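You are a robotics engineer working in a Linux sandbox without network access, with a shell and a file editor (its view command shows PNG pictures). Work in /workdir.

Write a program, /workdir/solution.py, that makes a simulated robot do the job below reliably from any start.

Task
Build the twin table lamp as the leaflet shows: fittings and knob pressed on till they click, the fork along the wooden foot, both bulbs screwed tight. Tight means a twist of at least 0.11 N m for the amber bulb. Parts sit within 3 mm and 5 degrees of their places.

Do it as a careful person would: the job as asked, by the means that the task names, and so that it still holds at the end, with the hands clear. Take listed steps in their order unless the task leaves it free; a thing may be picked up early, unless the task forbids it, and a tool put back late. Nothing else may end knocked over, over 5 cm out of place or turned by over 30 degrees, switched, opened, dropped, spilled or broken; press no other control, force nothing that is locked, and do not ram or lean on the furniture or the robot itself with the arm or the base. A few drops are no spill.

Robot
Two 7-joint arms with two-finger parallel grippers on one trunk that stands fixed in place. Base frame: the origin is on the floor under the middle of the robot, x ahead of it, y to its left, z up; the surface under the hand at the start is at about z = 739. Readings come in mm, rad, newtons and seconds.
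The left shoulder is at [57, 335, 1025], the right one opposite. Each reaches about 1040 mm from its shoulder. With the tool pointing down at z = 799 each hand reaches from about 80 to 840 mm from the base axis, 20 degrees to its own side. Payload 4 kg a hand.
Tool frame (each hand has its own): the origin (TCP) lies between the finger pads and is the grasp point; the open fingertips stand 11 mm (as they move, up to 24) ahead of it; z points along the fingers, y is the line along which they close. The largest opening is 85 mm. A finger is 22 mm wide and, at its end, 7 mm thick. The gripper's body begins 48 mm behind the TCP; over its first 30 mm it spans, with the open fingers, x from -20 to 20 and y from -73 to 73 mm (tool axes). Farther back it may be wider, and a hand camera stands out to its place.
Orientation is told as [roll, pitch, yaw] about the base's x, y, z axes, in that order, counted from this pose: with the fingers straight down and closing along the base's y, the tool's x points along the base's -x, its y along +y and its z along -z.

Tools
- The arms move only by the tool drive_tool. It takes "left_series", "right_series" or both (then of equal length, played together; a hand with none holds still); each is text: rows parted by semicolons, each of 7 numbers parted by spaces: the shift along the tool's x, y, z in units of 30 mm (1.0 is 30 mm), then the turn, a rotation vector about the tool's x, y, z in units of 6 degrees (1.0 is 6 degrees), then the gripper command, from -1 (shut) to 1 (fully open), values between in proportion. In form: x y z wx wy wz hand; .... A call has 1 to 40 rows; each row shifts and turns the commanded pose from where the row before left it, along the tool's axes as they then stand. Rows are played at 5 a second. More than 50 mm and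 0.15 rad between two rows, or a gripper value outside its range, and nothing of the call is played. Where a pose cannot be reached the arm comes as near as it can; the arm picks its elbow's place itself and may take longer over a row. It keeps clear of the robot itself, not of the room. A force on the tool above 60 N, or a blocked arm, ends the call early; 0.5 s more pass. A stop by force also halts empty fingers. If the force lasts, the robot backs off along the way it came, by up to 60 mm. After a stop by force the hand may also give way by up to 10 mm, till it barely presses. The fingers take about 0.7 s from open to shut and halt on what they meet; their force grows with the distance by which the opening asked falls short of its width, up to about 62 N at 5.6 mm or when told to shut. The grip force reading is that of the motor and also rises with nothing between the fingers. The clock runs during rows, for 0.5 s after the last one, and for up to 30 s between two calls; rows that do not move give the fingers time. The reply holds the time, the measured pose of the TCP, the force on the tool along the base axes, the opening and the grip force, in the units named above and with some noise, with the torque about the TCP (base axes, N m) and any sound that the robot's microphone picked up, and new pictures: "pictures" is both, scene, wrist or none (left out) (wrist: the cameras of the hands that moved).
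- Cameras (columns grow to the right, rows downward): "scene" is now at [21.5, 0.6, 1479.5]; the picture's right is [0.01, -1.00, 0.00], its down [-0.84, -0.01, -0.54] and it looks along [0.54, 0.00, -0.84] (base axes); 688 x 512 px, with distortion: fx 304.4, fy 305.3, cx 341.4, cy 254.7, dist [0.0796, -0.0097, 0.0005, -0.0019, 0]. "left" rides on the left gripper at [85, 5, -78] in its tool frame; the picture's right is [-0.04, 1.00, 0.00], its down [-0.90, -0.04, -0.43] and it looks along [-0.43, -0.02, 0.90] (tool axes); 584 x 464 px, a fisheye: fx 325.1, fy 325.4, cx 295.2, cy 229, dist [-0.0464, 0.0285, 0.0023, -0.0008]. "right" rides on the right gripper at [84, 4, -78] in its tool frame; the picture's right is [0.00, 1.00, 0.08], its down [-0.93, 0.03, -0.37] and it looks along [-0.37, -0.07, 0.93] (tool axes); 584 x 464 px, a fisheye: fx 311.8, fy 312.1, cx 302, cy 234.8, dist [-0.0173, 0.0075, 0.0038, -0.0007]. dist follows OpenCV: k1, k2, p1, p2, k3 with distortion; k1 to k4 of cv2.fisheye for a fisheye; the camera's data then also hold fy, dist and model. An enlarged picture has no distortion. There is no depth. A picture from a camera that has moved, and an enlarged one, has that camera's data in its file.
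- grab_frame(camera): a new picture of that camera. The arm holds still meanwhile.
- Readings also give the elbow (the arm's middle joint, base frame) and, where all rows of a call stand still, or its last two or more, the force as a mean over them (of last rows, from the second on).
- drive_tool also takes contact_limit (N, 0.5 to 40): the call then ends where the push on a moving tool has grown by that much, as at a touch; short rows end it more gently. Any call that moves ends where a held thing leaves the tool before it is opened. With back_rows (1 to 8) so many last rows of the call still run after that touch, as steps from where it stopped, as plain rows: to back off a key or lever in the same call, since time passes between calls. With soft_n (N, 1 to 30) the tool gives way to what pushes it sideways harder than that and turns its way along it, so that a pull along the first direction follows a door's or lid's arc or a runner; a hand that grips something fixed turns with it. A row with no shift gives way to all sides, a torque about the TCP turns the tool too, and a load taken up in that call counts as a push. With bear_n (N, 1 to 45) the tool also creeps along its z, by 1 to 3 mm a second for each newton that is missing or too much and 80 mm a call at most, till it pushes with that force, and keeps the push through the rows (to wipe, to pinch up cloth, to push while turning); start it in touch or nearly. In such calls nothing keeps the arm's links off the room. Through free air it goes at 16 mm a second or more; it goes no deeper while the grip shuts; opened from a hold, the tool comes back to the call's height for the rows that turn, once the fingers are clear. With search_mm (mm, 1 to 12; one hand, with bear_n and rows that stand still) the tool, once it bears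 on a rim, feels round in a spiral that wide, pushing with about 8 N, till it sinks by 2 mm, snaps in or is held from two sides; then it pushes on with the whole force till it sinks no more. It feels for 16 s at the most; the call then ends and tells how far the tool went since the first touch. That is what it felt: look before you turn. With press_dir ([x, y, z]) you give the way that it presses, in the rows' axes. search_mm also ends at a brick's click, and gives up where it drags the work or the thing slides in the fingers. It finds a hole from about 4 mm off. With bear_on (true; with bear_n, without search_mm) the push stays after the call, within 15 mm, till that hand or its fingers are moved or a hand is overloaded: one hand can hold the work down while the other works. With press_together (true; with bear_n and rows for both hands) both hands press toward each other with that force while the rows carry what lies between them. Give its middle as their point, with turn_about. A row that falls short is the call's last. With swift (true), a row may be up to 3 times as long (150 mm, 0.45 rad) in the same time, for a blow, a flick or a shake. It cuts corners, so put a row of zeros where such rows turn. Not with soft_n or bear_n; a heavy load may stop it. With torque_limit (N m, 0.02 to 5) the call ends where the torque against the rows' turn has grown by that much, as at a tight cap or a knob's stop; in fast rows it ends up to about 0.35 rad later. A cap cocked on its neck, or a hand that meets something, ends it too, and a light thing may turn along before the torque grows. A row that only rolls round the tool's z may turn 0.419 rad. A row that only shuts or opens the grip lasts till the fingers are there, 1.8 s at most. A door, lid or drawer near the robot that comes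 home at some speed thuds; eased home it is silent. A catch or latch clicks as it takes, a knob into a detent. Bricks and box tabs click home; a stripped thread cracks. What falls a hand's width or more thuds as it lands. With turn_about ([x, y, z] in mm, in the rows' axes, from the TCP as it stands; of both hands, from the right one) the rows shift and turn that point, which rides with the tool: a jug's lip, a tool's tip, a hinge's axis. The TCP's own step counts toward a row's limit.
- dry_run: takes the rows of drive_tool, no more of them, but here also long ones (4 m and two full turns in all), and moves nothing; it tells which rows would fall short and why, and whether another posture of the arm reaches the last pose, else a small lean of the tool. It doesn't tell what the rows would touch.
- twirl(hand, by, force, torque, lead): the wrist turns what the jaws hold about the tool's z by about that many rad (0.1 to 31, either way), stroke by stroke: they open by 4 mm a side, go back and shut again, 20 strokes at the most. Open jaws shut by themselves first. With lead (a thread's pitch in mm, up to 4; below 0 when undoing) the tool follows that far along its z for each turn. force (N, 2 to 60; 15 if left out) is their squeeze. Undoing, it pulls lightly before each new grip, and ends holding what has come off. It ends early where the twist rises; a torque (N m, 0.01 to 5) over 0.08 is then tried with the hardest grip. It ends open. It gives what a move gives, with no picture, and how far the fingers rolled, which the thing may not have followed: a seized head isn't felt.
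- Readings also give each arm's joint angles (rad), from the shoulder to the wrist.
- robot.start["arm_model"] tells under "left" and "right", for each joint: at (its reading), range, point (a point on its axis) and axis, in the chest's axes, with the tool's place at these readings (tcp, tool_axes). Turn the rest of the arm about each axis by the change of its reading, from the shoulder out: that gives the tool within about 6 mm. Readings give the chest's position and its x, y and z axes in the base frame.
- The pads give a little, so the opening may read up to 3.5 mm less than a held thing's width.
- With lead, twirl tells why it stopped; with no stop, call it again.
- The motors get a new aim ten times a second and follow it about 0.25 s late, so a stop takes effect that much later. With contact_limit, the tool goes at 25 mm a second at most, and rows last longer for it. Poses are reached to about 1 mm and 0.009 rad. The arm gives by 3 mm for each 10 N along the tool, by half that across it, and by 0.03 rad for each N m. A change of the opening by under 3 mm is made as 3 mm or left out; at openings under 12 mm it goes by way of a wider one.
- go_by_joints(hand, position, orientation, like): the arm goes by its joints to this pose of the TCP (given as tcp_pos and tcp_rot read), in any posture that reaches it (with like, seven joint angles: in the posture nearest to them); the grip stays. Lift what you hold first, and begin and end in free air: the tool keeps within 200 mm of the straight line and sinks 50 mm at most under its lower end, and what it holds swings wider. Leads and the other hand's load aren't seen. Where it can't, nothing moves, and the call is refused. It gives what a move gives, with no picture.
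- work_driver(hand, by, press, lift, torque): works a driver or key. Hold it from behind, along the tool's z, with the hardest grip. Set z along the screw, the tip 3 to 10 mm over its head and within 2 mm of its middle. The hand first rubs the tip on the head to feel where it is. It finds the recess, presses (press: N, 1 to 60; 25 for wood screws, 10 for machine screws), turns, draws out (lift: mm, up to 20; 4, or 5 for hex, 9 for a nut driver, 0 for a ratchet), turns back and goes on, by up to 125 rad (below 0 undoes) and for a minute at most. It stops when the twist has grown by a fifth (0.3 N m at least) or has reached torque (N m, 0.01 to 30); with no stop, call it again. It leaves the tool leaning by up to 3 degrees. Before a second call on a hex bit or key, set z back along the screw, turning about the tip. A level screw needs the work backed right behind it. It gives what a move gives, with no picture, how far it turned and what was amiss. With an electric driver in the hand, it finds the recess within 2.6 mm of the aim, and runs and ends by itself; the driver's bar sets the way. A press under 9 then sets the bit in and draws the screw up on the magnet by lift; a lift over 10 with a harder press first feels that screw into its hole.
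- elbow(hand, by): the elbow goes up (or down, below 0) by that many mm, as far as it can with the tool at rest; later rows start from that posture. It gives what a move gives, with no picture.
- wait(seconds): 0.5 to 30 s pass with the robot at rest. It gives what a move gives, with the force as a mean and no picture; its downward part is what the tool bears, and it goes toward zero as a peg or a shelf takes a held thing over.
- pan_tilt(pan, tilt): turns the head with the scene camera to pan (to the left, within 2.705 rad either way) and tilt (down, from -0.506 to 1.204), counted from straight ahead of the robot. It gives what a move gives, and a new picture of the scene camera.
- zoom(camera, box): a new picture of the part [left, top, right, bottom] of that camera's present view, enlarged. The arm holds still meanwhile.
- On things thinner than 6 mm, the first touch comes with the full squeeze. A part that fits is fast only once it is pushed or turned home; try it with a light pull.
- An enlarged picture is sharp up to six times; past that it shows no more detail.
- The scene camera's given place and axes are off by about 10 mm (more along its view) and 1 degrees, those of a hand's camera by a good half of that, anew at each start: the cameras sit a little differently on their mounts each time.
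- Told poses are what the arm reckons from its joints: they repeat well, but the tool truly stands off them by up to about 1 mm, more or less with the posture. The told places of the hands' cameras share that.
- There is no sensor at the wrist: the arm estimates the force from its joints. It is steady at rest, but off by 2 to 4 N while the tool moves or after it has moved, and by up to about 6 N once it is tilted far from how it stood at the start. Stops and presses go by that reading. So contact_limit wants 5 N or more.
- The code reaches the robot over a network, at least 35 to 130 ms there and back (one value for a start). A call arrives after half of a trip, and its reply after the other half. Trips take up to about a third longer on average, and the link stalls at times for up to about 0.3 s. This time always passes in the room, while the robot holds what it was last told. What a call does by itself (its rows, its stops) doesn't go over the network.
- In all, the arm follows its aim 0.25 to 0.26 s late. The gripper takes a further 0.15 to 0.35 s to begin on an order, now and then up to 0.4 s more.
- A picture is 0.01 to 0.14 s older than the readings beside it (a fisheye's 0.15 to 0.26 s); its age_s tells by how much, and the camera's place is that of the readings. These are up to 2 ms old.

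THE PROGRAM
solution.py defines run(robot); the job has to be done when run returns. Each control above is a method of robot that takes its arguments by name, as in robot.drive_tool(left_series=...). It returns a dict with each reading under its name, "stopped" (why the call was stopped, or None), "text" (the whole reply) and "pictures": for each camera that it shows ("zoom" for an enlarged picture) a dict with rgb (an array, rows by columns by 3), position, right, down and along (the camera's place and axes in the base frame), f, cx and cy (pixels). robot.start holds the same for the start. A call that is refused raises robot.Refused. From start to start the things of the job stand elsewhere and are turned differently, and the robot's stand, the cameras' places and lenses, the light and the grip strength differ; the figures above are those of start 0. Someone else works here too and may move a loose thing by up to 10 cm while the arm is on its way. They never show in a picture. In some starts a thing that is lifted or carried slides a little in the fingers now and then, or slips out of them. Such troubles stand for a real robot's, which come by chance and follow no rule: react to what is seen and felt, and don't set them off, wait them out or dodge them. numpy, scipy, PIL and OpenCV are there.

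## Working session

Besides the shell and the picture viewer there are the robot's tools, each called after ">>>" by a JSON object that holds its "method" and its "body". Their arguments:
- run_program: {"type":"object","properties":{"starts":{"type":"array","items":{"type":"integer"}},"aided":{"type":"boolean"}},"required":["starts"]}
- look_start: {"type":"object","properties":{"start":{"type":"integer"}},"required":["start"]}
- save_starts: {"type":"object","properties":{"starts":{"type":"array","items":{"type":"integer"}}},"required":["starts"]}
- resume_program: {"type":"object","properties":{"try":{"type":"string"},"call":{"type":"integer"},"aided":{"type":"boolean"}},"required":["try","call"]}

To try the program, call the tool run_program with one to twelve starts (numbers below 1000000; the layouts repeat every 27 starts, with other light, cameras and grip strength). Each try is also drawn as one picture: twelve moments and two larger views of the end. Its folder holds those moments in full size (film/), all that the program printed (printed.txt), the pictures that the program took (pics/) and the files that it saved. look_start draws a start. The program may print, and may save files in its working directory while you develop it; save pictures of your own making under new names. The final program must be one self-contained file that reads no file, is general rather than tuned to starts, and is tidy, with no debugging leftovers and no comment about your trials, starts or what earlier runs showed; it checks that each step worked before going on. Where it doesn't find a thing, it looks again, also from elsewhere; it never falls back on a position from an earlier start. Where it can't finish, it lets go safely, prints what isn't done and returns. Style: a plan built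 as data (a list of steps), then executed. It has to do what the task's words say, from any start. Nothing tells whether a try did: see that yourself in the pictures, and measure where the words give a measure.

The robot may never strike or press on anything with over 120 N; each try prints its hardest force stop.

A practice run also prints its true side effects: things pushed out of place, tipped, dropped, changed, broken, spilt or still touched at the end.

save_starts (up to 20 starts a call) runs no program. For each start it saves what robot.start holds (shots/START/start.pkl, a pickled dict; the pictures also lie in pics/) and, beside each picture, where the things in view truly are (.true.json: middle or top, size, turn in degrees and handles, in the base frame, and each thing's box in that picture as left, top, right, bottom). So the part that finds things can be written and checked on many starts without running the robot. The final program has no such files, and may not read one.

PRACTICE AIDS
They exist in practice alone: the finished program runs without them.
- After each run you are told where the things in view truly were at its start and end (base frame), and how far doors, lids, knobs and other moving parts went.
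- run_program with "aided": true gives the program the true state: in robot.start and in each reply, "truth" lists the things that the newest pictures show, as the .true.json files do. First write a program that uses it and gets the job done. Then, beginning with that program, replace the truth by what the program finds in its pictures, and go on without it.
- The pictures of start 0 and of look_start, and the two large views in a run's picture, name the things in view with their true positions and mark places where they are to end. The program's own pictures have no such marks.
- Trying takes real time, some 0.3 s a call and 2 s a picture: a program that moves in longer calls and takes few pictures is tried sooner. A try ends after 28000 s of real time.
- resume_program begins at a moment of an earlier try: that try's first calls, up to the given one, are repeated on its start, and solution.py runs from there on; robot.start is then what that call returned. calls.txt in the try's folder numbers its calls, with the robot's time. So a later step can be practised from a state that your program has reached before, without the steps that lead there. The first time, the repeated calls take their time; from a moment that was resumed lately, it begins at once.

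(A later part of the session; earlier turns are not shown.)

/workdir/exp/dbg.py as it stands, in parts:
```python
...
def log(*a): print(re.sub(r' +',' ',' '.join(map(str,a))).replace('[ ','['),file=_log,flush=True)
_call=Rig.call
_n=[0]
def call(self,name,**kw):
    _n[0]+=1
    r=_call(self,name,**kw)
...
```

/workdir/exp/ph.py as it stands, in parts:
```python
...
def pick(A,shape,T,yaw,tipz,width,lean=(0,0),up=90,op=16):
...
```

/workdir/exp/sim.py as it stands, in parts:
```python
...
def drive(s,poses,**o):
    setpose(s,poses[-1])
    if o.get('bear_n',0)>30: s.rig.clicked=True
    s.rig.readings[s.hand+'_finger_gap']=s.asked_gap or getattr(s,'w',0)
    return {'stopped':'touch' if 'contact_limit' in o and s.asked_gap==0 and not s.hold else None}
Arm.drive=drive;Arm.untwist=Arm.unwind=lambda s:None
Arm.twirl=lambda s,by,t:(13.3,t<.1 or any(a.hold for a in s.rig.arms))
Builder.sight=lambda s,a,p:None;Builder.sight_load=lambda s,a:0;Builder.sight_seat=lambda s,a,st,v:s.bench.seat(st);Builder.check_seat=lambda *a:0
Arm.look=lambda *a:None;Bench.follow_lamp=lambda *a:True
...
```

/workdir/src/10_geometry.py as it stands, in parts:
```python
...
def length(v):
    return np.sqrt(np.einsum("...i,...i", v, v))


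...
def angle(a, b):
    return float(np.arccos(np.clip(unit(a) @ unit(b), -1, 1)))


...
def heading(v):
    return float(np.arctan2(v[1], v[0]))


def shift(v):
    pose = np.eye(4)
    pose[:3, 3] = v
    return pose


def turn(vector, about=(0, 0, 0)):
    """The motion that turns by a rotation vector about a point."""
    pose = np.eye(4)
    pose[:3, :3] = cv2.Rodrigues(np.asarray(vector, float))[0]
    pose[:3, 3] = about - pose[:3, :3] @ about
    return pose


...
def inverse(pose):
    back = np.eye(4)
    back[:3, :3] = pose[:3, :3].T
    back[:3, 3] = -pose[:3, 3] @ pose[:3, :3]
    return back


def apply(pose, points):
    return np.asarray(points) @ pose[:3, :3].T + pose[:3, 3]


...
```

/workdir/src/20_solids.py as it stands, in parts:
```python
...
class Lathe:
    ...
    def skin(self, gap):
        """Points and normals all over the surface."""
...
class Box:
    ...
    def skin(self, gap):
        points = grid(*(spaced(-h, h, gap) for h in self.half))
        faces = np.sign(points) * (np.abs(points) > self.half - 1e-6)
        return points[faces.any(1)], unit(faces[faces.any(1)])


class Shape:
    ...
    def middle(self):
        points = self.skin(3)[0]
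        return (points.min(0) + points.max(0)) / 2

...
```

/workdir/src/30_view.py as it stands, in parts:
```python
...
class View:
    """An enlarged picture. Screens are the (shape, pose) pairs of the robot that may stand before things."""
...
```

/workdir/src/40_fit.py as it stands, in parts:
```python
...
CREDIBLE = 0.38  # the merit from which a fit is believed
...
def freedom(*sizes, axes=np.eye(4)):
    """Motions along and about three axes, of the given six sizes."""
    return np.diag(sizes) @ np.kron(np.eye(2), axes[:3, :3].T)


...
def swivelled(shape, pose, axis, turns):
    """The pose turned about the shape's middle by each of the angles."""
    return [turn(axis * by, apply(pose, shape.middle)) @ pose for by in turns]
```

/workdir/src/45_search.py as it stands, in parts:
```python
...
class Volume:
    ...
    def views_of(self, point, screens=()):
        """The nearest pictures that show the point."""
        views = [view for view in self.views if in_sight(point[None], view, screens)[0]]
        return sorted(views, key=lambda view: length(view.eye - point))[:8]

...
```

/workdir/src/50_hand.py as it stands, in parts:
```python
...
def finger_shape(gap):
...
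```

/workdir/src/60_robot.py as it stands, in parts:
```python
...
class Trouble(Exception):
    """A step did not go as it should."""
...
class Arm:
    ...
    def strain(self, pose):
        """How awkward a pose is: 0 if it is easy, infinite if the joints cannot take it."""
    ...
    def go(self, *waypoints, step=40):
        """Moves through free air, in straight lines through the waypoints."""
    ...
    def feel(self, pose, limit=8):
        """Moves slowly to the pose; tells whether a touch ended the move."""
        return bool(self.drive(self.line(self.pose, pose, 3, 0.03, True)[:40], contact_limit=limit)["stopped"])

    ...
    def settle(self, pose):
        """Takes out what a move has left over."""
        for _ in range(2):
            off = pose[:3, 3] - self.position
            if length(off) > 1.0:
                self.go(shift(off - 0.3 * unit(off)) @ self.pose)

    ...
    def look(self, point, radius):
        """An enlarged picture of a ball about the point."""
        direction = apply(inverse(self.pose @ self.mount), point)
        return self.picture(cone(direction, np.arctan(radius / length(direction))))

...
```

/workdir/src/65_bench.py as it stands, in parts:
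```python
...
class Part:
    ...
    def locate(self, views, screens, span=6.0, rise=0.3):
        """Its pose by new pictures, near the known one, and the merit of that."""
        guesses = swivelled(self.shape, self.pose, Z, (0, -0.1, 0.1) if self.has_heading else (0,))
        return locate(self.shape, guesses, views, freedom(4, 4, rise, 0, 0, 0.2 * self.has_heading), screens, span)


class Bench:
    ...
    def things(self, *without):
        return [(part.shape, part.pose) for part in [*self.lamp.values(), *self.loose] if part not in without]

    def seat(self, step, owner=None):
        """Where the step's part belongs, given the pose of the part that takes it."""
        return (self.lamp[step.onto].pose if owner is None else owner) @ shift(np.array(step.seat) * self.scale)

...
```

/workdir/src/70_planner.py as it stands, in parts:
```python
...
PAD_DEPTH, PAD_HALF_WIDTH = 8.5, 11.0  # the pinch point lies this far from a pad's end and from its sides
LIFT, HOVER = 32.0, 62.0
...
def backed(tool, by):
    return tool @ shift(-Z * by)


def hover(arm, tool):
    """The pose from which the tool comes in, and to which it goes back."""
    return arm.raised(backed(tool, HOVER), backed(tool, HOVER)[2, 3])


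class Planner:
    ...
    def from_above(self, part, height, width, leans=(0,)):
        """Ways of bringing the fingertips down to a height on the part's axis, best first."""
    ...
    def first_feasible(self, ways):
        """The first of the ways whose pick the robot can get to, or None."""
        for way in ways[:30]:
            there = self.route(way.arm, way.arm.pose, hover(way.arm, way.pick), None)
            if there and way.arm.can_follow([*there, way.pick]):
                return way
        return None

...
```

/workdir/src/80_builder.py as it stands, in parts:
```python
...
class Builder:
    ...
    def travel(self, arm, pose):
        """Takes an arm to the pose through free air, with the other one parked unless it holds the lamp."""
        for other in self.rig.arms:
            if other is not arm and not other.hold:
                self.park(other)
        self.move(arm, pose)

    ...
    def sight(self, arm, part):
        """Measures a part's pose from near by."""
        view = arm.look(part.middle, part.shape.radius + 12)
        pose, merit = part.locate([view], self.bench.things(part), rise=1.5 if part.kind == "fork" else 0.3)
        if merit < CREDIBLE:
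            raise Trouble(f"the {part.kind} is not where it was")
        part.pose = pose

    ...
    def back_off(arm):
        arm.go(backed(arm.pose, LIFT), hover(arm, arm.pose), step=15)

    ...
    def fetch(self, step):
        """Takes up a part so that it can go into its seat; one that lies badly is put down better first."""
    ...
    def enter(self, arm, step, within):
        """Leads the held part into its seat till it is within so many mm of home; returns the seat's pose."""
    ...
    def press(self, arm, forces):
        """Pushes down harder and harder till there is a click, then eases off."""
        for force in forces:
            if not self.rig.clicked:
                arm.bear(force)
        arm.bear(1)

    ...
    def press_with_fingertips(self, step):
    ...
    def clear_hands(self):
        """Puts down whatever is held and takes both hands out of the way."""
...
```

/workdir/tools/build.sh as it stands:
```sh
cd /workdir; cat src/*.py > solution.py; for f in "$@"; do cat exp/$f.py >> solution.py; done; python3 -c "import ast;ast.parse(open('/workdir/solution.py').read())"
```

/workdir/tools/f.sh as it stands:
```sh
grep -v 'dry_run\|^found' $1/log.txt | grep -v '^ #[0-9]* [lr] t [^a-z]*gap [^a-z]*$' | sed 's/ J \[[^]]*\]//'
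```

View /tmp/m.png

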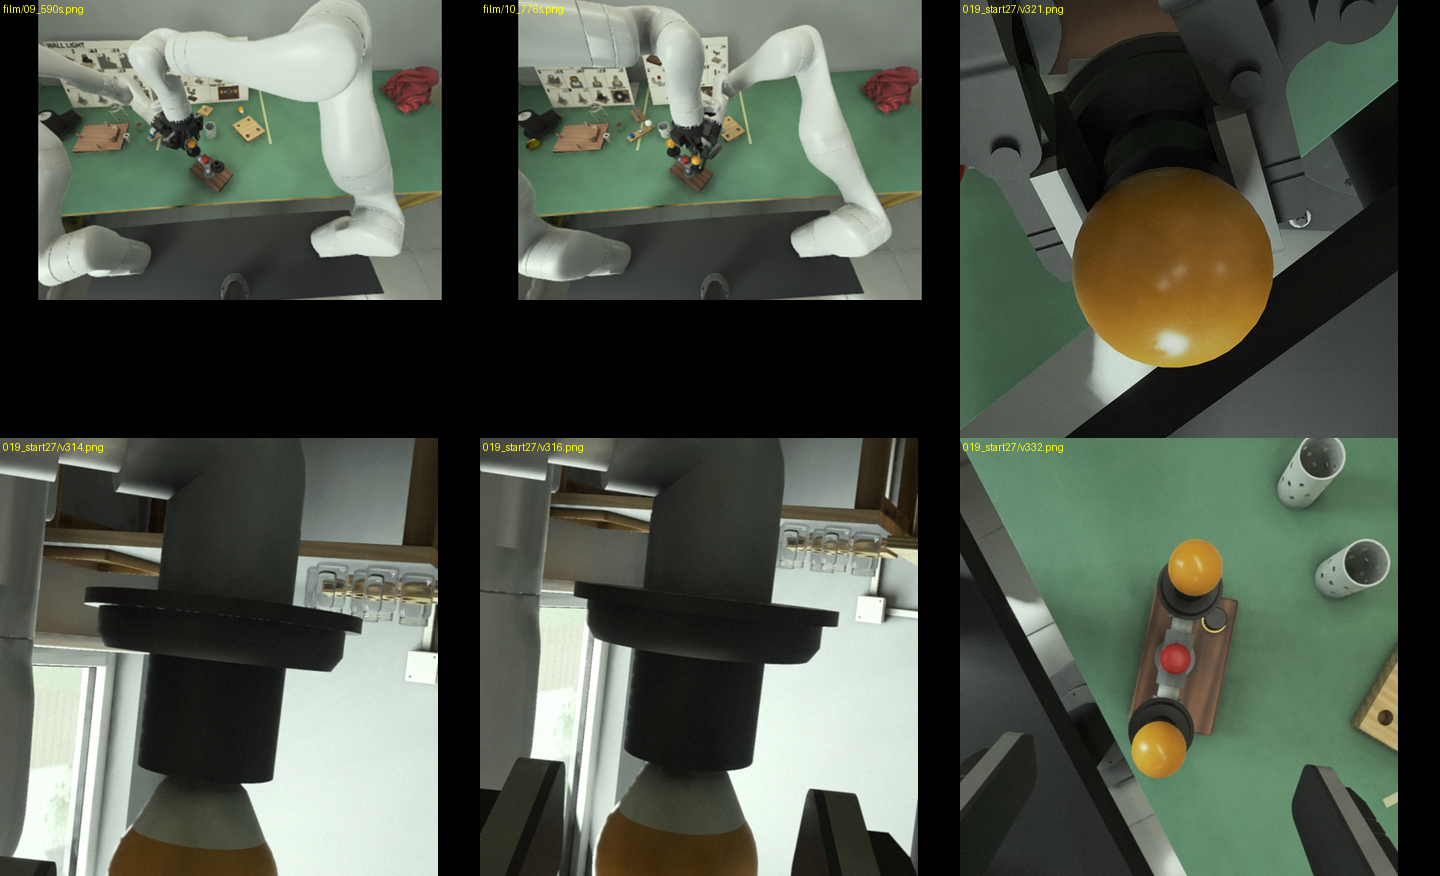

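```bash
cd /workdir && python tools/sub.py <<'EOF'
@@@ src/20_solids.py
<<<<
    def lowest(self, pose):
====
    @cached_property
    def top(self):
        """How high the shape is round its axis."""
        points = self.skin(3)[0]
        return float(points[length(points[:, :2]) < 15, 2].max())

    def lowest(self, pose):
>>>>
@@@ src/60_robot.py
<<<<
        return View(reply["pictures"]["zoom"], self.lens, [(finger_shape(round(self.gap)), self.pose)])
====
        fingers = [(finger_shape(round(arm.gap)), arm.pose) for arm in self.rig.arms if arm is self or arm.hold]
        return View(reply["pictures"]["zoom"], self.lens, fingers)
>>>>
@@@ src/70_planner.py
<<<<
            if (np.isfinite(arm.strain(pose)) and angle(ray, camera[:3, 2]) < 0.5
====
            if (np.isfinite(arm.strain(pose)) and angle(ray, camera[:3, 2]) < 0.5 and length(ray) > 100
>>>>
@@@ src/80_builder.py
<<<<
        """Measures a part's pose from near by."""
====
        """A part's pose, measured from near by."""
>>>>
<<<<
            raise Trouble(f"the {part.kind} is not where it was")
        part.pose = pose
====
            raise Trouble(f"the {part.kind} is not where it was")
        if part in self.bench.loose:
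            part.pose = pose
        return pose
>>>>
<<<<
        self.sight(arm, part)
        arm.go(backed(hold.tool(part.pose), LIFT))
        self.sight(arm, part)
        if arm.feel(hold.tool(part.pose)):
            raise Trouble(f"the fingers met something on their way to the {part.kind}")
        arm.settle(hold.tool(part.pose))
        hold.held = inverse(arm.pose) @ part.pose
====
        arm.go(backed(hold.tool(self.sight(arm, part)), LIFT))
        pose = self.sight(arm, part)
        if arm.feel(hold.tool(pose)):
            raise Trouble(f"the fingers met something on their way to the {part.kind}")
        arm.settle(hold.tool(pose))
        hold.held = inverse(arm.pose) @ pose
>>>>
<<<<
        way = self.planner.first_feasible(self.planner.from_above(part, 2 * part.shape.middle[2], 0, (0, 0.15, 0.3)))
....
    def set_on(self, step):
====
        way = self.planner.first_feasible(self.planner.from_above(part, part.shape.top, 0, (0, 0.15, 0.3)))
        if not way:
            raise Trouble(f"no hand can press on the {step.name}")
        if not self.come_down(way, part, gap=0, beyond=10 + part.pose[2, 3] - home):
            raise Trouble(f"the fingers did not meet the {step.name}")
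        self.press(way.arm, (25, 35, 45, 54))
        proud = (way.arm.pose @ way.hold.held)[2, 3] - home
        self.back_off(way.arm)
        if abs(proud) > (4 if self.rig.clicked else 2):
            raise Trouble(f"the {step.name} has not clicked home")
        part.pose[2, 3] = home

    def come_down(self, way, guide, gap, beyond=0):
        """Lowers a hand on to the lamp, aiming by the guide; tells whether it touched something."""
        arm, way.arm.asked_gap = way.arm, gap
        self.travel(arm, hover(arm, way.pick))
        tool = shift((self.sight(arm, guide) - guide.pose)[:3, 3]) @ way.pick
        arm.go(shift(Z * 30) @ tool)
        arm.settle(shift(Z * 30) @ tool)
        return arm.feel(shift(-Z * beyond) @ tool)

    def set_on(self, step):
>>>>
<<<<
        part = self.bench.lamp[step.name]
        self.clear_hands()
====
        part, home = self.bench.lamp[step.name], self.bench.seat(step)[2, 3]
        self.clear_hands()
>>>>
<<<<
        if self.come_down(way, step, way.hold.opening):
====
        if self.come_down(way, self.bench.lamp[step.onto], way.hold.opening):
>>>>
<<<<
                if attempt:
                    self.clear_hands()
                if not self.bench:
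====
                self.clear_hands()
                if not self.bench:
>>>>
EOF
sed -n '/def leave_in_seat/,/def set_on/p' src/80_builder.py; cat tools/sub.py
```

```text
    def leave_in_seat(self, arm, step, seat):
        """Lets the part go; returns how far above home it is then seen to stand."""
        part = self.bench.lamp[step.name] = arm.hold.part
        self.bench.loose = [other for other in self.bench.loose if other is not part]
        part.pose = shift(Z * max(self.left_to_go(arm, seat), 0)) @ seat
        self.let_go(arm)
        return self.check_seat(arm, step, seat)

    def check_seat(self, arm, step, seat):
        part = self.bench.lamp[step.name]
        pose, merit = self.bench.in_seat(step, seat, [arm.look(part.middle, part.shape.radius + 12)])
        if merit < CREDIBLE:
            raise Trouble(f"the {step.name} does not show in its seat")
        if step.kind == "fork":
            part.pose = shift(seat[:3, 3]) @ turn(Z * heading(pose[:3, 0]))
        return pose[2, 3] - seat[2, 3]

    def press(self, arm, forces):
        """Pushes down harder and harder till there is a click, then eases off."""
        for force in forces:
            if not self.rig.clicked:
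                arm.bear(force)
        arm.bear(1)

    def press_on(self, step):
        """Presses a part into its seat till it clicks: as it is held, and if need be with the shut fingertips."""
        if step.name not in self.bench.lamp:
            arm = self.fetch(step)
            seat = self.enter(arm, step, step.depth * self.bench.scale - 3)
            self.press(arm, (14, 22))
            self.leave_in_seat(arm, step, seat)
        if not self.rig.clicked:
            self.press_with_fingertips(step)

    def press_with_fingertips(self, step):
        part, home = self.bench.lamp[step.name], self.bench.seat(step)[2, 3]
        self.clear_hands()
        way = self.planner.first_feasible(self.planner.from_above(part, part.shape.top, 0, (0, 0.15, 0.3)))
        if not way:
            raise Trouble(f"no hand can press on the {step.name}")
        if not self.come_down(way, part, gap=0, beyond=10 + part.pose[2, 3] - home):
            raise Trouble(f"the fingers did not meet the {step.name}")
        self.press(way.arm, (25, 35, 45, 54))
        proud = (way.arm.pose @ way.hold.held)[2, 3] - home
        self.back_off(way.arm)
        if abs(proud) > (4 if self.rig.clicked else 2):
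            raise Trouble(f"the {step.name} has not clicked home")
        part.pose[2, 3] = home

    def come_down(self, way, guide, gap, beyond=0):
        """Lowers a hand on to the lamp, aiming by the guide; tells whether it touched something."""
        arm, way.arm.asked_gap = way.arm, gap
        self.travel(arm, hover(arm, way.pick))
        tool = shift((self.sight(arm, guide) - guide.pose)[:3, 3]) @ way.pick
        arm.go(shift(Z * 30) @ tool)
        arm.settle(shift(Z * 30) @ tool)
        return arm.feel(shift(-Z * beyond) @ tool)

    def set_on(self, step):
"""usage: python tools/sub.py <<EOF ; blocks: '@@@ file', '<<<<' old ['....' end-marker] '====' new '>>>>'"""
import sys,re
text=sys.stdin.read();open('/tmp/last_sub.txt','w').write(text)
for block in text.split('@@@ ')[1:]:
    name,rest=block.split('\n',1);s=open(name).read()
    for old,new in re.findall(r'<<<<\n(.*?)\n====\n(.*?)\n?>>>>',rest,re.S):
        old,*end=old.split('\n....\n')
        if s.count(old)!=1: print('FAILED',name,s.count(old),old[:70]);continue
        i=s.index(old)
        if end:
            j=len(s) if end[0]=='$' else s.index(end[0],i+1);s=s[:i]+new+'\n'*bool(new)+s[j:]
        else: s=s.replace(old,new)
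    open(name,'w').write(s)
```

```bash
cd /workdir && python tools/sub.py <<'EOF'
@@@ src/80_builder.py
<<<<
    def set_on(self, step):
    def set_on(self, step):
====
    def set_on(self, step):
>>>>
<<<<
        if abs(proud) > (4 if self.rig.clicked else 2):
            raise Trouble(f"the {step.name} has not clicked home")
        part.pose[2, 3] = home
====
        if not self.rig.clicked and abs(proud) > 2 + PAD_HALF_WIDTH * angle(way.pick[:3, 2], -Z):
            raise Trouble(f"the {step.name} has not clicked home")
>>>>
<<<<
            arm = self.fetch(step)
            seat = self.enter(arm, step, step.depth * self.bench.scale - 3)
====
            arm, self.rig.clicked = self.fetch(step), False
            seat = self.enter(arm, step, step.depth * self.bench.scale - 3)
>>>>
<<<<
            self.press_with_fingertips(step)
====
            self.press_with_fingertips(step)
        self.bench.lamp[step.name].pose[2, 3] = self.bench.seat(step)[2, 3]
>>>>
<<<<
        if step.kind == "fork":
            part.pose = shift(seat[:3, 3]) @ turn(Z * heading(pose[:3, 0]))
====
        part.pose[:3, :3] = pose[:3, :3]
>>>>
@@@ src/65_bench.py
<<<<
        return locate(self.shapes[step.kind], guesses, views, moves, self.things(self.lamp.get(step.name)), 3)
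====
        pose, merit = locate(self.shapes[step.kind], guesses, views, moves, self.things(self.lamp.get(step.name)), 3)
        return shift([*seat[:2, 3], pose[2, 3]]) @ turn(Z * heading(pose[:3, 0])), merit
>>>>
EOF
grep -n "def seat" -A3 src/65_bench.py
```

```text
44:    def seat(self, step, owner=None):
45-        """Where the step's part belongs, given the pose of the part that takes it."""
46-        return (self.lamp[step.onto].pose if owner is None else owner) @ shift(np.array(step.seat) * self.scale)
47-
```

```bash
cd /workdir && python tools/sub.py <<'EOF'
@@@ src/65_bench.py
<<<<
    def locate(self, views, screens, span=6.0, rise=0.3):
        """Its pose by new pictures, near the known one, and the merit of that."""
        guesses = swivelled(self.shape, self.pose, Z, (0, -0.1, 0.1) if self.has_heading else (0,))
        return locate(self.shape, guesses, views, freedom(4, 4, rise, 0, 0, 0.2 * self.has_heading), screens, span)
====
    def locate(self, guess, views, screens, rise):
        """Its pose by new pictures, near the guessed one and at most about rise higher or lower, and the merit."""
        guesses = swivelled(self.shape, guess, Z, (0, -0.1, 0.1) if self.has_heading else (0,))
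        return locate(self.shape, guesses, views, freedom(4, 4, rise, 0, 0, 0.2 * self.has_heading), screens)
>>>>
<<<<
            motion, moved = guess @ inverse(foot.pose), Part("foot", foot.shape, guess)
            screens = [(shape, motion @ at) for shape, at in self.things(foot, *self.loose)]
            return moved.locate(volume.views_of(moved.middle + 20 * Z), screens, rise=0)
====
            screens = [(shape, guess @ inverse(foot.pose) @ at) for shape, at in self.things(foot, *self.loose)]
            return foot.locate(guess, volume.views_of(apply(guess, 48 * Z)), screens, 0)
>>>>
@@@ src/80_builder.py
<<<<
    def sight(self, arm, part):
....
    def sight_load(self, arm):
====
    def sight(self, arm, part, guess):
        """A part's pose, measured from near by."""
        view = arm.look(apply(guess, part.shape.middle), part.shape.radius + 12)
        pose, merit = part.locate(guess, [view], self.bench.things(part), 1.5 if part.kind == "fork" else 0.3)
        if merit < CREDIBLE:
            raise Trouble(f"the {part.kind} is not where it was")
        return pose

>>>>
<<<<
        part.pose, arm.asked_gap = way.pick @ hold.held, hold.opening
====
        arm.asked_gap = hold.opening
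>>>>
<<<<
        arm.go(backed(hold.tool(self.sight(arm, part)), LIFT))
        pose = self.sight(arm, part)
====
        pose = self.sight(arm, part, way.pick @ hold.held)
        arm.go(backed(hold.tool(pose), LIFT))
        pose = self.sight(arm, part, pose)
>>>>
<<<<
        tool = shift((self.sight(arm, guide) - guide.pose)[:3, 3]) @ way.pick
====
        tool = shift((self.sight(arm, guide, guide.pose) - guide.pose)[:3, 3]) @ way.pick
>>>>
EOF
sed -n '/def sight(self/,/def sight_load/p' src/80_builder.py
sed -i 's/Builder.sight=lambda s,a,p:None/Builder.sight=lambda s,a,p,g:g/' exp/sim.py; OMP_NUM_THREADS=1 python exp/sim.py 0:0; sh tools/build.sh dbg
```

```text
    def sight(self, arm, part, guess):
        """A part's pose, measured from near by."""
        view = arm.look(apply(guess, part.shape.middle), part.shape.radius + 12)
        pose, merit = part.locate(guess, [view], self.bench.things(part), 1.5 if part.kind == "fork" else 0.3)
        if merit < CREDIBLE:
            raise Trouble(f"the {part.kind} is not where it was")
        return pose

    def sight_load(self, arm):
0:0 [355, 72, 49] |kn 2 |st 0 |fo 4 |ca 1 |ho 1 |ho 2 |bu 4 st9 |bu 12 st9 |sh 0 |sh 0 |fo 34s
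```

>>> {"method": "run_program", "body": {"starts": [29,30,33,36,32,35]}}

```text
start 29: the program ran to its end; ended at 963 s after 405 calls; force stops 0; side effects: none; picture: runs/020_start29/film.png
truly, at the start (base frame, mm): wooden lamp foot middle [598.0, 7.0, 761.0], turned -87.0 degrees; drilled pipe shade middle [753.0, 242.0, 767.0], turned -80.0 degrees; drilled pipe shade middle [565.0, 219.0, 767.0], turned 50.0 degrees; black dimmer knob middle [519.0, -300.0, 743.0], turned 56.0 degrees; white stem pipe middle [479.0, 116.0, 772.0], turned -108.0 degrees; grey pipe fork middle [777.0, 58.0, 785.0], turned -149.0 degrees; red end cap middle [625.0, 208.0, 744.0], turned 3.0 degrees; black lamp holder middle [472.0, -27.0, 757.0], turned -61.0 degrees; amber bulb middle [778.0, -237.0, 748.0], turned 170.0 degrees; black lamp holder middle [528.0, -166.0, 757.0], turned 7.0 degrees; amber bulb middle [680.0, 66.0, 748.0], turned 118.0 degrees; opal bulb middle [612.0, 291.0, 765.0], turned -118.0 degrees; blue gland nut middle [523.0, 339.0, 758.0], turned -118.0 degrees; white cable gland middle [566.0, 316.0, 754.0], turned -118.0 degrees; drilled parts block middle [566.0, 316.0, 745.0], turned -118.0 degrees; four-hole block middle [650.0, -234.0, 743.0], turned -92.0 degrees
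truly, at the end (base frame, mm): wooden lamp foot middle [556.0, 8.0, 761.0], turned -87.0 degrees; drilled pipe shade middle [565.0, 66.0, 926.0], turned 99.0 degrees; drilled pipe shade middle [570.0, -50.0, 926.0], turned 5.0 degrees; black dimmer knob middle [533.0, -48.0, 775.0], turned 86.0 degrees; white stem pipe middle [568.0, 8.0, 807.0], turned -124.0 degrees; grey pipe fork middle [568.0, 8.0, 858.0], turned -87.0 degrees; red end cap middle [568.0, 8.0, 882.0], turned 94.0 degrees; black lamp holder middle [565.0, 67.0, 899.0], turned -51.0 degrees; amber bulb middle [570.0, -50.0, 934.0], turned 37.0 degrees; black lamp holder middle [570.0, -50.0, 899.0], turned 16.0 degrees; amber bulb middle [565.0, 67.0, 934.0], turned 111.0 degrees; cream lamp holder middle [561.0, 413.0, 753.0], turned -95.0 degrees; black lamp body middle [665.0, 716.0, 791.0], turned -53.0 degrees; blue gland nut middle [523.0, 339.0, 758.0], turned -118.0 degrees; slim shade jar middle [724.0, 454.0, 781.0], turned -147.0 degrees; silver reflector cone middle [658.0, 409.0, 751.0], turned 87.0 degrees
The lamp is built.

start 30: the program ran to its end; ended at 1160 s after 477 calls; force stops 0; side effects: none; picture: runs/020_start30/film.png
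truly, at the start (base frame, mm): wooden lamp foot middle [585.0, 85.0, 765.0], turned -80.0 degrees; drilled pipe shade middle [653.0, 304.0, 771.0], turned -18.0 degrees; drilled pipe shade middle [724.0, 315.0, 771.0], turned -71.0 degrees; black dimmer knob middle [676.0, 147.0, 747.0], turned -117.0 degrees; white stem pipe middle [572.0, 244.0, 776.0], turned -86.0 degrees; grey pipe fork middle [757.0, 121.0, 789.0], turned -72.0 degrees; red end cap middle [715.0, -185.0, 748.0], turned 36.0 degrees; black lamp holder middle [364.0, -122.0, 761.0], turned -87.0 degrees; amber bulb middle [741.0, -84.0, 752.0], turned -152.0 degrees; black lamp holder middle [438.0, -18.0, 761.0], turned -50.0 degrees; amber bulb middle [516.0, -185.0, 752.0], turned -56.0 degrees; opal bulb middle [595.0, 400.0, 769.0], turned -104.0 degrees; white cable gland middle [544.0, 412.0, 758.0], turned -104.0 degrees; blue gland nut middle [496.0, 424.0, 762.0], turned -104.0 degrees; drilled parts block middle [544.0, 412.0, 750.0], turned -104.0 degrees; peg block middle [757.0, 121.0, 757.0], turned -92.0 degrees
truly, at the end (base frame, mm): wooden lamp foot middle [585.0, 85.0, 765.0], turned -80.0 degrees; drilled pipe shade middle [607.0, 28.0, 932.0], turned -49.0 degrees; drilled pipe shade middle [586.0, 144.0, 932.0], turned -116.0 degrees; black dimmer knob middle [568.0, 26.0, 780.0], turned -132.0 degrees; white stem pipe middle [596.0, 87.0, 812.0], turned -101.0 degrees; grey pipe fork middle [596.0, 87.0, 863.0], turned -80.0 degrees; red end cap middle [596.0, 86.0, 888.0], turned 78.0 degrees; black lamp holder middle [586.0, 145.0, 905.0], turned -42.0 degrees; amber bulb middle [587.0, 144.0, 942.0], turned -50.0 degrees; black lamp holder middle [607.0,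 29.0, 905.0], turned -36.0 degrees; amber bulb middle [607.0, 29.0, 942.0], turned -142.0 degrees; cream lamp holder middle [513.0, 509.0, 757.0], turned -97.0 degrees; blue gland nut middle [496.0, 424.0, 762.0], turned -104.0 degrees; silver reflector cone middle [584.0, 499.0, 753.0], turned 133.0 degrees; white cable gland middle [544.0, 412.0, 758.0], turned -104.0 degrees; opal bulb middle [595.0, 400.0, 769.0], turned -104.0 degrees
second bulb: the holder is not where it was
The lamp is built.

start 33: the program ran to its end; ended at 2335 s after 993 calls; force stops 0; side effects: none; picture: runs/020_start33/film.png
truly, at the start (base frame, mm): wooden lamp foot middle [597.0, 17.0, 767.0], turned -91.0 degrees; drilled pipe shade middle [660.0, 168.0, 773.0], turned 96.0 degrees; drilled pipe shade middle [763.0, 199.0, 773.0], turned 47.0 degrees; black dimmer knob middle [734.0, -77.0, 749.0], turned 139.0 degrees; white stem pipe middle [467.0, 147.0, 778.0], turned -131.0 degrees; grey pipe fork middle [745.0, 79.0, 785.0], turned 151.0 degrees; red end cap middle [630.0, 276.0, 750.0], turned -141.0 degrees; black lamp holder middle [456.0, 64.0, 763.0], turned 180.0 degrees; amber bulb middle [411.0, -11.0, 754.0], turned 162.0 degrees; black lamp holder middle [601.0, -280.0, 763.0], turned -39.0 degrees; amber bulb middle [741.0, -241.0, 754.0], turned 6.0 degrees; four-hole block middle [591.0, -174.0, 750.0], turned -92.0 degrees; blue gland nut middle [530.0, 289.0, 764.0], turned -60.0 degrees; white cable gland middle [572.0, 314.0, 760.0], turned -60.0 degrees; drilled parts block middle [572.0, 314.0, 752.0], turned -60.0 degrees; opal bulb middle [616.0, 340.0, 771.0], turned -60.0 degrees
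truly, at the end (base frame, mm): wooden lamp foot middle [568.0, 32.0, 767.0], turned -100.0 degrees; drilled pipe shade middle [409.0, 151.0, 773.0], turned 114.0 degrees; drilled pipe shade middle [568.0, -27.0, 931.0], turned 3.0 degrees; black dimmer knob middle [533.0, -16.0, 782.0], turned 145.0 degrees; white stem pipe middle [579.0, 30.0, 813.0], turned -140.0 degrees; grey pipe fork middle [579.0, 30.0, 863.0], turned 80.0 degrees; red end cap middle [579.0, 30.0, 888.0], turned -15.0 degrees; black lamp holder middle [569.0, -27.0, 904.0], turned 153.0 degrees; amber bulb middle [569.0, -27.0, 939.0], turned -131.0 degrees; black lamp holder middle [590.0, 87.0, 905.0], turned -21.0 degrees; amber bulb middle [590.0, 87.0, 940.0], turned -118.0 degrees; cream lamp holder middle [570.0, 402.0, 759.0], turned -119.0 degrees; silver reflector cone middle [637.0, 418.0, 757.0], turned 101.0 degrees; opal bulb middle [616.0, 340.0, 771.0], turned -60.0 degrees; slim shade jar middle [756.0, 499.0, 786.0], turned -140.0 degrees; white cable gland middle [572.0, 314.0, 760.0], turned -60.0 degrees
first shade: the first holder is not where it was
second shade: the shade does not go into its seat
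second shade: the shade is not where it was
second shade: the shade does not go into its seat
second shade: the shade does not go into its seat
second shade: the shade does not go into its seat
second shade: the shade does not go into its seat
Not done: set_on second shade, straighten fork

start 36: the program ran to its end; ended at 1431 s after 620 calls; force stops 0; side effects: none; picture: runs/020_start36/film.png
truly, at the start (base frame, mm): wooden lamp foot middle [565.0, 57.0, 767.0], turned -175.0 degrees; drilled pipe shade middle [611.0, 296.0, 773.0], turned -39.0 degrees; drilled pipe shade middle [728.0, 161.0, 773.0], turned 149.0 degrees; black dimmer knob middle [698.0, 15.0, 749.0], turned -74.0 degrees; white stem pipe middle [650.0, 144.0, 778.0], turned -95.0 degrees; grey pipe fork middle [805.0, 44.0, 791.0], turned -86.0 degrees; red end cap middle [701.0, 267.0, 750.0], turned 171.0 degrees; black lamp holder middle [525.0, -89.0, 763.0], turned 170.0 degrees; amber bulb middle [685.0, -69.0, 754.0], turned -82.0 degrees; black lamp holder middle [592.0, -179.0, 763.0], turned -132.0 degrees; amber bulb middle [703.0, -232.0, 754.0], turned 180.0 degrees; four-hole block middle [692.0, -153.0, 750.0], turned -91.0 degrees; blue gland nut middle [580.0, 371.0, 764.0], turned -90.0 degrees; white cable gland middle [630.0, 370.0, 760.0], turned -90.0 degrees; cream lamp holder middle [573.0, 443.0, 759.0], turned -108.0 degrees; drilled parts block middle [630.0, 370.0, 751.0], turned -90.0 degrees
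truly, at the end (base frame, mm): wooden lamp foot middle [564.0, 55.0, 767.0], turned -175.0 degrees; drilled pipe shade middle [507.0, 38.0, 933.0], turned -69.0 degrees; drilled pipe shade middle [623.0, 49.0, 934.0], turned 135.0 degrees; black dimmer knob middle [507.0, 77.0, 782.0], turned -75.0 degrees; white stem pipe middle [565.0, 44.0, 813.0], turned -109.0 degrees; grey pipe fork middle [565.0, 44.0, 865.0], turned -175.0 degrees; red end cap middle [565.0, 44.0, 890.0], turned 140.0 degrees; black lamp holder middle [506.0, 39.0, 907.0], turned -176.0 degrees; amber bulb middle [506.0, 39.0, 942.0], turned 171.0 degrees; black lamp holder middle [623.0, 49.0, 907.0], turned -116.0 degrees; amber bulb middle [623.0, 49.0, 943.0], turned -118.0 degrees; cream lamp holder middle [573.0, 443.0, 759.0], turned -108.0 degrees; blue gland nut middle [580.0, 371.0, 764.0], turned -90.0 degrees; white cable gland middle [630.0, 370.0, 760.0], turned -90.0 degrees; silver reflector cone middle [692.0, 460.0, 756.0], turned 68.0 degrees; drilled parts block middle [630.0, 370.0, 751.0], turned -90.0 degrees
first bulb: the first bulb does not get tight
second bulb: the holder is not where it was
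second bulb: the holder is not where it was
The lamp is built.

start 32: the program ran to its end; ended at 896 s after 381 calls; force stops 0; side effects: none; picture: runs/020_start32/film.png
truly, at the start (base frame, mm): wooden lamp foot middle [531.0, 33.0, 763.0], turned 84.0 degrees; drilled pipe shade middle [504.0, 184.0, 769.0], turned -51.0 degrees; drilled pipe shade middle [675.0, -17.0, 769.0], turned -34.0 degrees; black dimmer knob middle [592.0, 250.0, 745.0], turned 42.0 degrees; white stem pipe middle [643.0, 45.0, 774.0], turned -62.0 degrees; grey pipe fork middle [755.0, 91.0, 787.0], turned 0.0 degrees; red end cap middle [726.0, -118.0, 746.0], turned -155.0 degrees; black lamp holder middle [813.0, -274.0, 759.0], turned -4.0 degrees; amber bulb middle [668.0, 148.0, 750.0], turned 157.0 degrees; black lamp holder middle [540.0, -281.0, 759.0], turned 109.0 degrees; amber bulb middle [496.0, -127.0, 750.0], turned 162.0 degrees; opal bulb middle [675.0, 273.0, 767.0], turned -140.0 degrees; blue gland nut middle [610.0, 350.0, 760.0], turned -140.0 degrees; white cable gland middle [642.0, 313.0, 756.0], turned -140.0 degrees; drilled parts block middle [642.0, 313.0, 747.0], turned -140.0 degrees; cream lamp holder middle [546.0, 416.0, 755.0], turned -49.0 degrees
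truly, at the end (base frame, mm): wooden lamp foot middle [529.0, 33.0, 763.0], turned 84.0 degrees; drilled pipe shade middle [524.0, 93.0, 929.0], turned -141.0 degrees; drilled pipe shade middle [512.0, -23.0, 929.0], turned -49.0 degrees; black dimmer knob middle [562.0, 85.0, 778.0], turned 12.0 degrees; white stem pipe middle [518.0, 35.0, 809.0], turned -57.0 degrees; grey pipe fork middle [518.0, 35.0, 860.0], turned -95.0 degrees; red end cap middle [518.0, 35.0, 885.0], turned -136.0 degrees; black lamp holder middle [513.0, -24.0, 902.0], turned 3.0 degrees; amber bulb middle [513.0, -24.0, 937.0], turned 25.0 degrees; black lamp holder middle [524.0, 93.0, 902.0], turned 125.0 degrees; amber bulb middle [524.0, 93.0, 937.0], turned -135.0 degrees; cream lamp holder middle [546.0, 416.0, 755.0], turned -49.0 degrees; silver reflector cone middle [664.0, 423.0, 751.0], turned 50.0 degrees; blue gland nut middle [610.0, 350.0, 760.0], turned -140.0 degrees; white cable gland middle [642.0, 313.0, 756.0], turned -140.0 degrees; black lamp body middle [751.0, 711.0, 793.0], turned -122.0 degrees
The lamp is built.

start 35: the program ran to its end; ended at 877 s after 372 calls; force stops 0; side effects: none; picture: runs/020_start35/film.png
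truly, at the start (base frame, mm): wooden lamp foot middle [577.0, 51.0, 769.0], turned -90.0 degrees; drilled pipe shade middle [709.0, 197.0, 775.0], turned -158.0 degrees; drilled pipe shade middle [460.0, 112.0, 775.0], turned -79.0 degrees; black dimmer knob middle [372.0, 148.0, 750.0], turned -79.0 degrees; white stem pipe middle [416.0, 62.0, 780.0], turned -76.0 degrees; grey pipe fork middle [729.0, 52.0, 793.0], turned -105.0 degrees; red end cap middle [659.0, 26.0, 751.0], turned -113.0 degrees; black lamp holder middle [700.0, -95.0, 764.0], turned -94.0 degrees; amber bulb middle [614.0, 190.0, 755.0], turned 28.0 degrees; black lamp holder middle [462.0, -107.0, 764.0], turned 122.0 degrees; amber bulb middle [735.0, -172.0, 755.0], turned -154.0 degrees; blue gland nut middle [495.0, 317.0, 765.0], turned -62.0 degrees; four-hole block middle [589.0, -183.0, 751.0], turned 40.0 degrees; white cable gland middle [540.0, 340.0, 762.0], turned -62.0 degrees; drilled parts block middle [540.0, 340.0, 753.0], turned -62.0 degrees; opal bulb middle [587.0, 365.0, 773.0], turned -62.0 degrees
truly, at the end (base frame, mm): wooden lamp foot middle [577.0, 51.0, 769.0], turned -90.0 degrees; drilled pipe shade middle [589.0, 110.0, 938.0], turned -173.0 degrees; drilled pipe shade middle [588.0, -9.0, 938.0], turned -94.0 degrees; black dimmer knob middle [550.0, -6.0, 784.0], turned -79.0 degrees; white stem pipe middle [589.0, 51.0, 816.0], turned -106.0 degrees; grey pipe fork middle [589.0, 51.0, 868.0], turned -90.0 degrees; red end cap middle [589.0, 51.0, 894.0], turned 127.0 degrees; black lamp holder middle [589.0, 111.0, 911.0], turned -68.0 degrees; amber bulb middle [589.0, -9.0, 947.0], turned -31.0 degrees; black lamp holder middle [589.0, -9.0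, 911.0], turned 133.0 degrees; amber bulb middle [589.0, 111.0, 948.0], turned 72.0 degrees; cream lamp holder middle [550.0, 459.0, 761.0], turned -91.0 degrees; silver reflector cone middle [617.0, 437.0, 757.0], turned 97.0 degrees; opal bulb middle [587.0, 365.0, 773.0], turned -62.0 degrees; white cable gland middle [540.0, 340.0, 762.0], turned -62.0 degrees; slim shade jar middle [712.0, 454.0, 787.0], turned -99.0 degrees
The lamp is built.
```

```bash
cd /workdir
sh tools/f.sh runs/020_start33 | sed -n '/STEP screw_in first/,$p' | grep -v 'sight_load\|fit fit\|fit update' | sed "s/'hand': //;s/, 'force': 10//;s/, 'lead': 2.8//;s/the twist at the wrist rose to the torque asked for/TW/g;s/'contact_limit'/cl/" | head -105 | cut -c1-190
```

```text
STEP screw_in first bulb call 258 cpu 76
way 550 right cost 3.8 width 33 lean 38 -33 [424.1 -26.5 768.4] [611.3 -51. 959.4]
fit sight bulb [262] d [-4.6 -2. -0. ] rot [-0. -0. 6.8] m 0.75
fit sight bulb [264] d [0.1 -0.4 0. ] rot [0. 0. 0.2] m 0.68
 #265 r {cl: 8} t 517.3 [424.6 -25.7 767.8] F [0.3 -0.3 0.6] gap 45.2 
fit sight_seat holder [272] d [-0.6 3.1 0.6] rot [0. 0. 0.] m 0.88
fit sight_seat holder [272, 275] d [-0.5 3.1 0.6] rot [0. 0. 0.] m 0.83
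togo 18.8 side [-0.6 0.1]
 #277 r {cl: 6} t 536.6 [612.1 -51.9 967.7] F [-0.9 1.1 2. ] gap 32.6 stopped in row 8 (right hand): TOUCH 
togo 5.2 side [0.8 -0.4]
fit check_seat bulb [280] d [-0.5 1.6 4.6] rot [0.2 0.2 0. ] m 0.83
fit sight holder [284] d [0.2 0.4 -0. ] rot [0. 0. 0.] m 0.74
 #287 r {cl: 8} t 555.4 [609.2 -40.2 964.6] F [-2.2 1. 0.1] gap 52.4 
 #288 twirl r {'right', 'by': 15.5, 'torque': 0.06} t 625.1 [608.6 -42.4 961.8] F [-1.2 2.3 -1.9] gap 47.9 TW ['fingers rolled: 13.073', 'strokes: 7', 'stopped: TW']
 #289 twirl r {'right', 'by': 0.4, 'torque': 0.16} t 637.9 [608.6 -42.1 962.7] F [-0.7 1.3 -1.2] gap 48.3 TW ['fingers rolled: 0.14', 'strokes: 2', 'stopped: TW']
fit follow ? [293] d [2.5 0.3 0. ] rot [0. 0. -6.8] m 0.64
fit follow ? [293] d [1.6 0.3 0. ] rot [0. 0. -3.7] m 0.73
STEP screw_in second bulb call 293 cpu 84
way 138 right cost 7.9 width 33 lean 45 -36 [729.8 -255.7 767.3] [620.8 64. 959.1]
fit sight bulb [297] d [-0.8 -0.2 -0. ] rot [-0. -0. 1.] m 0.82
fit sight bulb [299] d [-0.4 0.3 -0. ] rot [-0. -0. 0.5] m 0.76
 #300 r {cl: 8} t 665.9 [728.4 -255.8 767.7] F [-0.6 -1.6 -0.6] gap 45.6 
fit sight_seat holder [308] d [-0.9 2.2 0.2] rot [0. 0. 0.] m 0.79
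fit sight_seat holder [308, 311] d [-1. 2.1 0.5] rot [0. 0. 0.] m 0.76
togo 19.3 side [-0.3 -0.6]
 #313 r {cl: 6} t 685.3 [621.7 63.8 967.4] F [0.3 0.4 1.4] gap 33.3 stopped in row 9 (right hand): TOUCH 
togo 5.3 side [0.2 -0.5]
fit check_seat bulb [316] d [-1.7 2.1 4.1] rot [-0.2 0.6 -0. ] m 0.81
fit sight holder [320] d [-0.1 -0.1 0. ] rot [0. 0. 0.] m 0.67
 #322 l {cl: 8} t 702.9 [619.1 74.5 964.1] F [0.2 -0.7 0.9] gap 52.0 
 #323 twirl l {'left', 'by': 15.5, 'torque': 0.06} t 772.6 [619.1 74.1 959.5] F [-1.5 -0.2 0.2] gap 47.9 TW ['fingers rolled: 13.073', 'strokes: 7', 'stopped: TW']
 #324 twirl l {'left', 'by': 0.4, 'torque': 0.16} t 785.6 [619.5 73.6 959.8] F [-1. -0.5 1.4] gap 48.3 TW ['fingers rolled: 0.157', 'strokes: 2', 'stopped: TW']
fit follow ? [328] d [-2.7 1.2 0. ] rot [0. 0. -0.3] m 0.64
fit follow ? [328] d [0.6 0.5 0. ] rot [0. 0. -3.8] m 0.75
STEP set_on first shade call 328 cpu 90
way 265 left cost 1.6 width 52 lean 15 15 [760.3 197.7 807.3] [599.2 -39.8 963.4]
fit sight shade [332] d [0.8 1.2 0. ] rot [0. 0. 0.] m 0.52
fit sight shade [334] d [-0.5 -0.1 0. ] rot [0. 0. 0.] m 0.56
 #335 l {cl: 8} t 815.0 [760.5 198.5 807.4] F [-1. -1. 0.7] gap 64.3 
fit sight_seat holder [342] d [0.8 -1. -0. ] rot [0. 0. 0.] m 0.49
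fit sight_seat holder [342, 345] d [-0.4 -0.8 0.1] rot [0. 0. 0.] m 0.52
togo 71.6 side [0. 0.6]
 #347 l {cl: 6} t 835.2 [598.3 -39.2 966.2] F [1.9 -0.6 3.6] gap 52.0 stopped in row 27 (left hand): TOUCH 
togo 4.4 side [-0.4 0.8]
 #348 l {'bear_n': 9} t 837.0 [598.3 -39.7 965.9] F [-0.1 1.4 8.9] gap 52.0 
 #349 l {'bear_n': 1} t 838.8 [597.8 -39. 969. ] F [0.3 -1.1 2.4] gap 52.0 
togo 7.2 side [-1.1 0.9]
 #350 l {'bear_n': 9, 'search_mm': 3} t 856.2 [596.2 -39.2 965.4] F [3.7 -2. 8.6] gap 52.0 ['the left tool went since the first touch: [-1.7, 0.4, -0.3]']
 #351 l {'bear_n': 1} t 858.1 [593.8 -37.7 966.8] F [-1.2 -1.1 2.1] gap 52.0 
togo 5.0 side [-5.2 1.8]
fit sight_seat holder [356] d [-5.2 0.2 0.1] rot [0. 0. 0.] m 0.37
TROUBLE the first holder is not where it was
 #359 l {cl: 5} t 871.3 [394.1 -102.1 808.1] F [0.8 -0.9 3.2] gap 52.0 stopped in row 14 (left hand): TOUCH 
fit follow ? [393, 399] d [0.7 0.8 0. ] rot [0. 0. -1.1] m 0.70
way 583 right cost 0.9 width 52 lean 0 0 [396.8 -103.4 805.1] [596. -41.3 961.2]
fit sight shade [418] d [-0.8 -0.5 -0. ] rot [0. 0. 0.] m 0.78
fit sight shade [420] d [-0.2 -0.1 -0. ] rot [0. 0. 0.] m 0.68
 #421 r {cl: 8} t 1005.1 [395.9 -103.3 805.8] F [-1.2 1.2 -0.2] gap 64.9 
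fit sight_seat holder [428] d [-0.8 0.3 0.3] rot [0. 0. 0.] m 0.73
fit sight_seat holder [428, 431] d [-0.7 0.4 0. ] rot [0. 0. 0.] m 0.73
togo 72.0 side [0.1 -0.3]
 #433 r {cl: 6} t 1023.4 [595.6 -40.1 963.8] F [-0.6 1.5 1.6] gap 52.0 
togo 0.3 side [0.9 -0.4]
fit check_seat shade [436] d [0.6 -0.3 0. ] rot [-0.7 -0.1 -0. ] m 0.78
STEP set_on second shade call 436 cpu 120
way 158 left cost 0.9 width 52 lean 8 8 [659.6 168.5 806.4] [616.5 73.3 962.5]
fit sight shade [440] d [-0.7 -0. 0. ] rot [0. 0. 0.] m 0.56
fit sight shade [442] d [-0.5 -0.7 0. ] rot [0. 0. 0.] m 0.54
 #443 l {cl: 8} t 1043.5 [657.9 168.3 806.8] F [-0.1 0.4 1.5] gap 64.3 
fit sight_seat holder [450] d [2.1 -1.1 -0. ] rot [0. 0. 0.] m 0.52
fit sight_seat holder [450, 453] d [0.8 0.2 -0. ] rot [0. 0. 0.] m 0.61
togo 71.5 side [0.6 0.3]
 #456 l {cl: 6} t 1063.1 [617.3 74.7 964.5] F [-0.7 -0.8 3.3] gap 52.0 stopped in row 27 (left hand): TOUCH 
togo 4.0 side [-0.2 -0. ]
 #457 l {'bear_n': 9} t 1064.9 [617.6 74.7 964.3] F [-2.6 1. 8.1] gap 52.0 
 #458 l {'bear_n': 1} t 1066.7 [617. 74.6 965.9] F [0.5 0.2 1. ] gap 52.0 
togo 5.4 side [-0.4 0.4]
 #459 l {'bear_n': 9, 'search_mm': 3} t 1084.2 [617.8 75.8 963.7] F [-1.7 -2.5 10.7] gap 52.0 ['the left tool went since the first touch: [0.3, 1.2, -0.7]']
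 #460 l {'bear_n': 1} t 1086.0 [617.1 78.2 964.2] F [0.3 -4.2 0. ] gap 52.0 
togo 3.8 side [-1.7 -2.4]
fit sight_seat holder [465] d [0.8 3.9 0. ] rot [0. 0. 0.] m 0.46
fit sight_seat holder [465, 468] d [0.9 3.2 0.1] rot [0. 0. 0.] m 0.55
togo 72.3 side [-0.4 0.1]
 #470 l {cl: 6} t 1101.0 [617.9 77.6 964.3] F [-0.4 0.1 2.7] gap 52.0 stopped in row 27 (left hand): TOUCH 
togo 3.8 side [0.8 -0.1]
 #471 l {'bear_n': 9} t 1102.8 [617.7 78. 964.1] F [-1.2 0.9 9.4] gap 52.0 
 #472 l {'bear_n': 1} t 1104.6 [617. 77.6 964.6] F [-0.2 -0.4 0.7] gap 52.0 
togo 4.1 side [0.1 0.4]
 #473 l {'bear_n': 9, 'search_mm': 3} t 1121.8 [615.8 77.1 963.7] F [2.2 0.8 8.5] gap 52.0 ['the left tool went since the first touch: [-1.6, -0.8, -0.4]']
 #474 l {'bear_n': 1} t 1123.6 [614.3 77.5 965.1] F [1.1 -0.3 1.1] gap 52.0 
togo 4.6 side [-2.2 1.6]
fit sight_seat holder [479] d [-1.8 3.5 0. ] rot [0. 0. 0.] m 0.50
fit sight_seat holder [479, 482] d [-1.2 3.8 0.1] rot [0. 0. 0.] m 0.59
togo 71.9 side [-0.4 -0.6]
 #484 l {cl: 6} t 1138.8 [614.7 78.4 964.2] F [0.4 0.9 2.2] gap 52.0 stopped in row 27 (left hand): TOUCH 
togo 3.7 side [-0.4 -0.1]
 #485 l {'bear_n': 9} t 1140.6 [614.6 78.6 963.9] F [-0.3 0.1 8.1] gap 52.0 
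 #486 l {'bear_n': 1} t 1142.4 [614.7 78.1 966.5] F [1. -0.6 0.3] gap 52.0 
togo 6.0 side [-0.1 0.2]
 #487 l {'bear_n': 9, 'search_mm': 3} t 1159.8 [612.9 78.1 963.5] F [2.7 1.3 9.9] gap 52.0 ['the left tool went since the first touch: [-1.7, -0.2, -0.3]']
 #488 l {'bear_n': 1} t 1161.6 [611.3 78.9 964.6] F [-0.2 1.6 0.5] gap 52.0 
togo 4.1 side [-3.1 1.6]
TROUBLE the shade does not go into its seat
 #492 l {cl: 5} t 1174.0 [395.3 -118.3 806.6] F [-0.1 -0.1 2.2] gap 52.0 stopped in row 13 (left hand): TOUCH 
fit follow ? [526, 532] d [0.2 0.1 0. ] rot [0. 0. 0.] m 0.68
```

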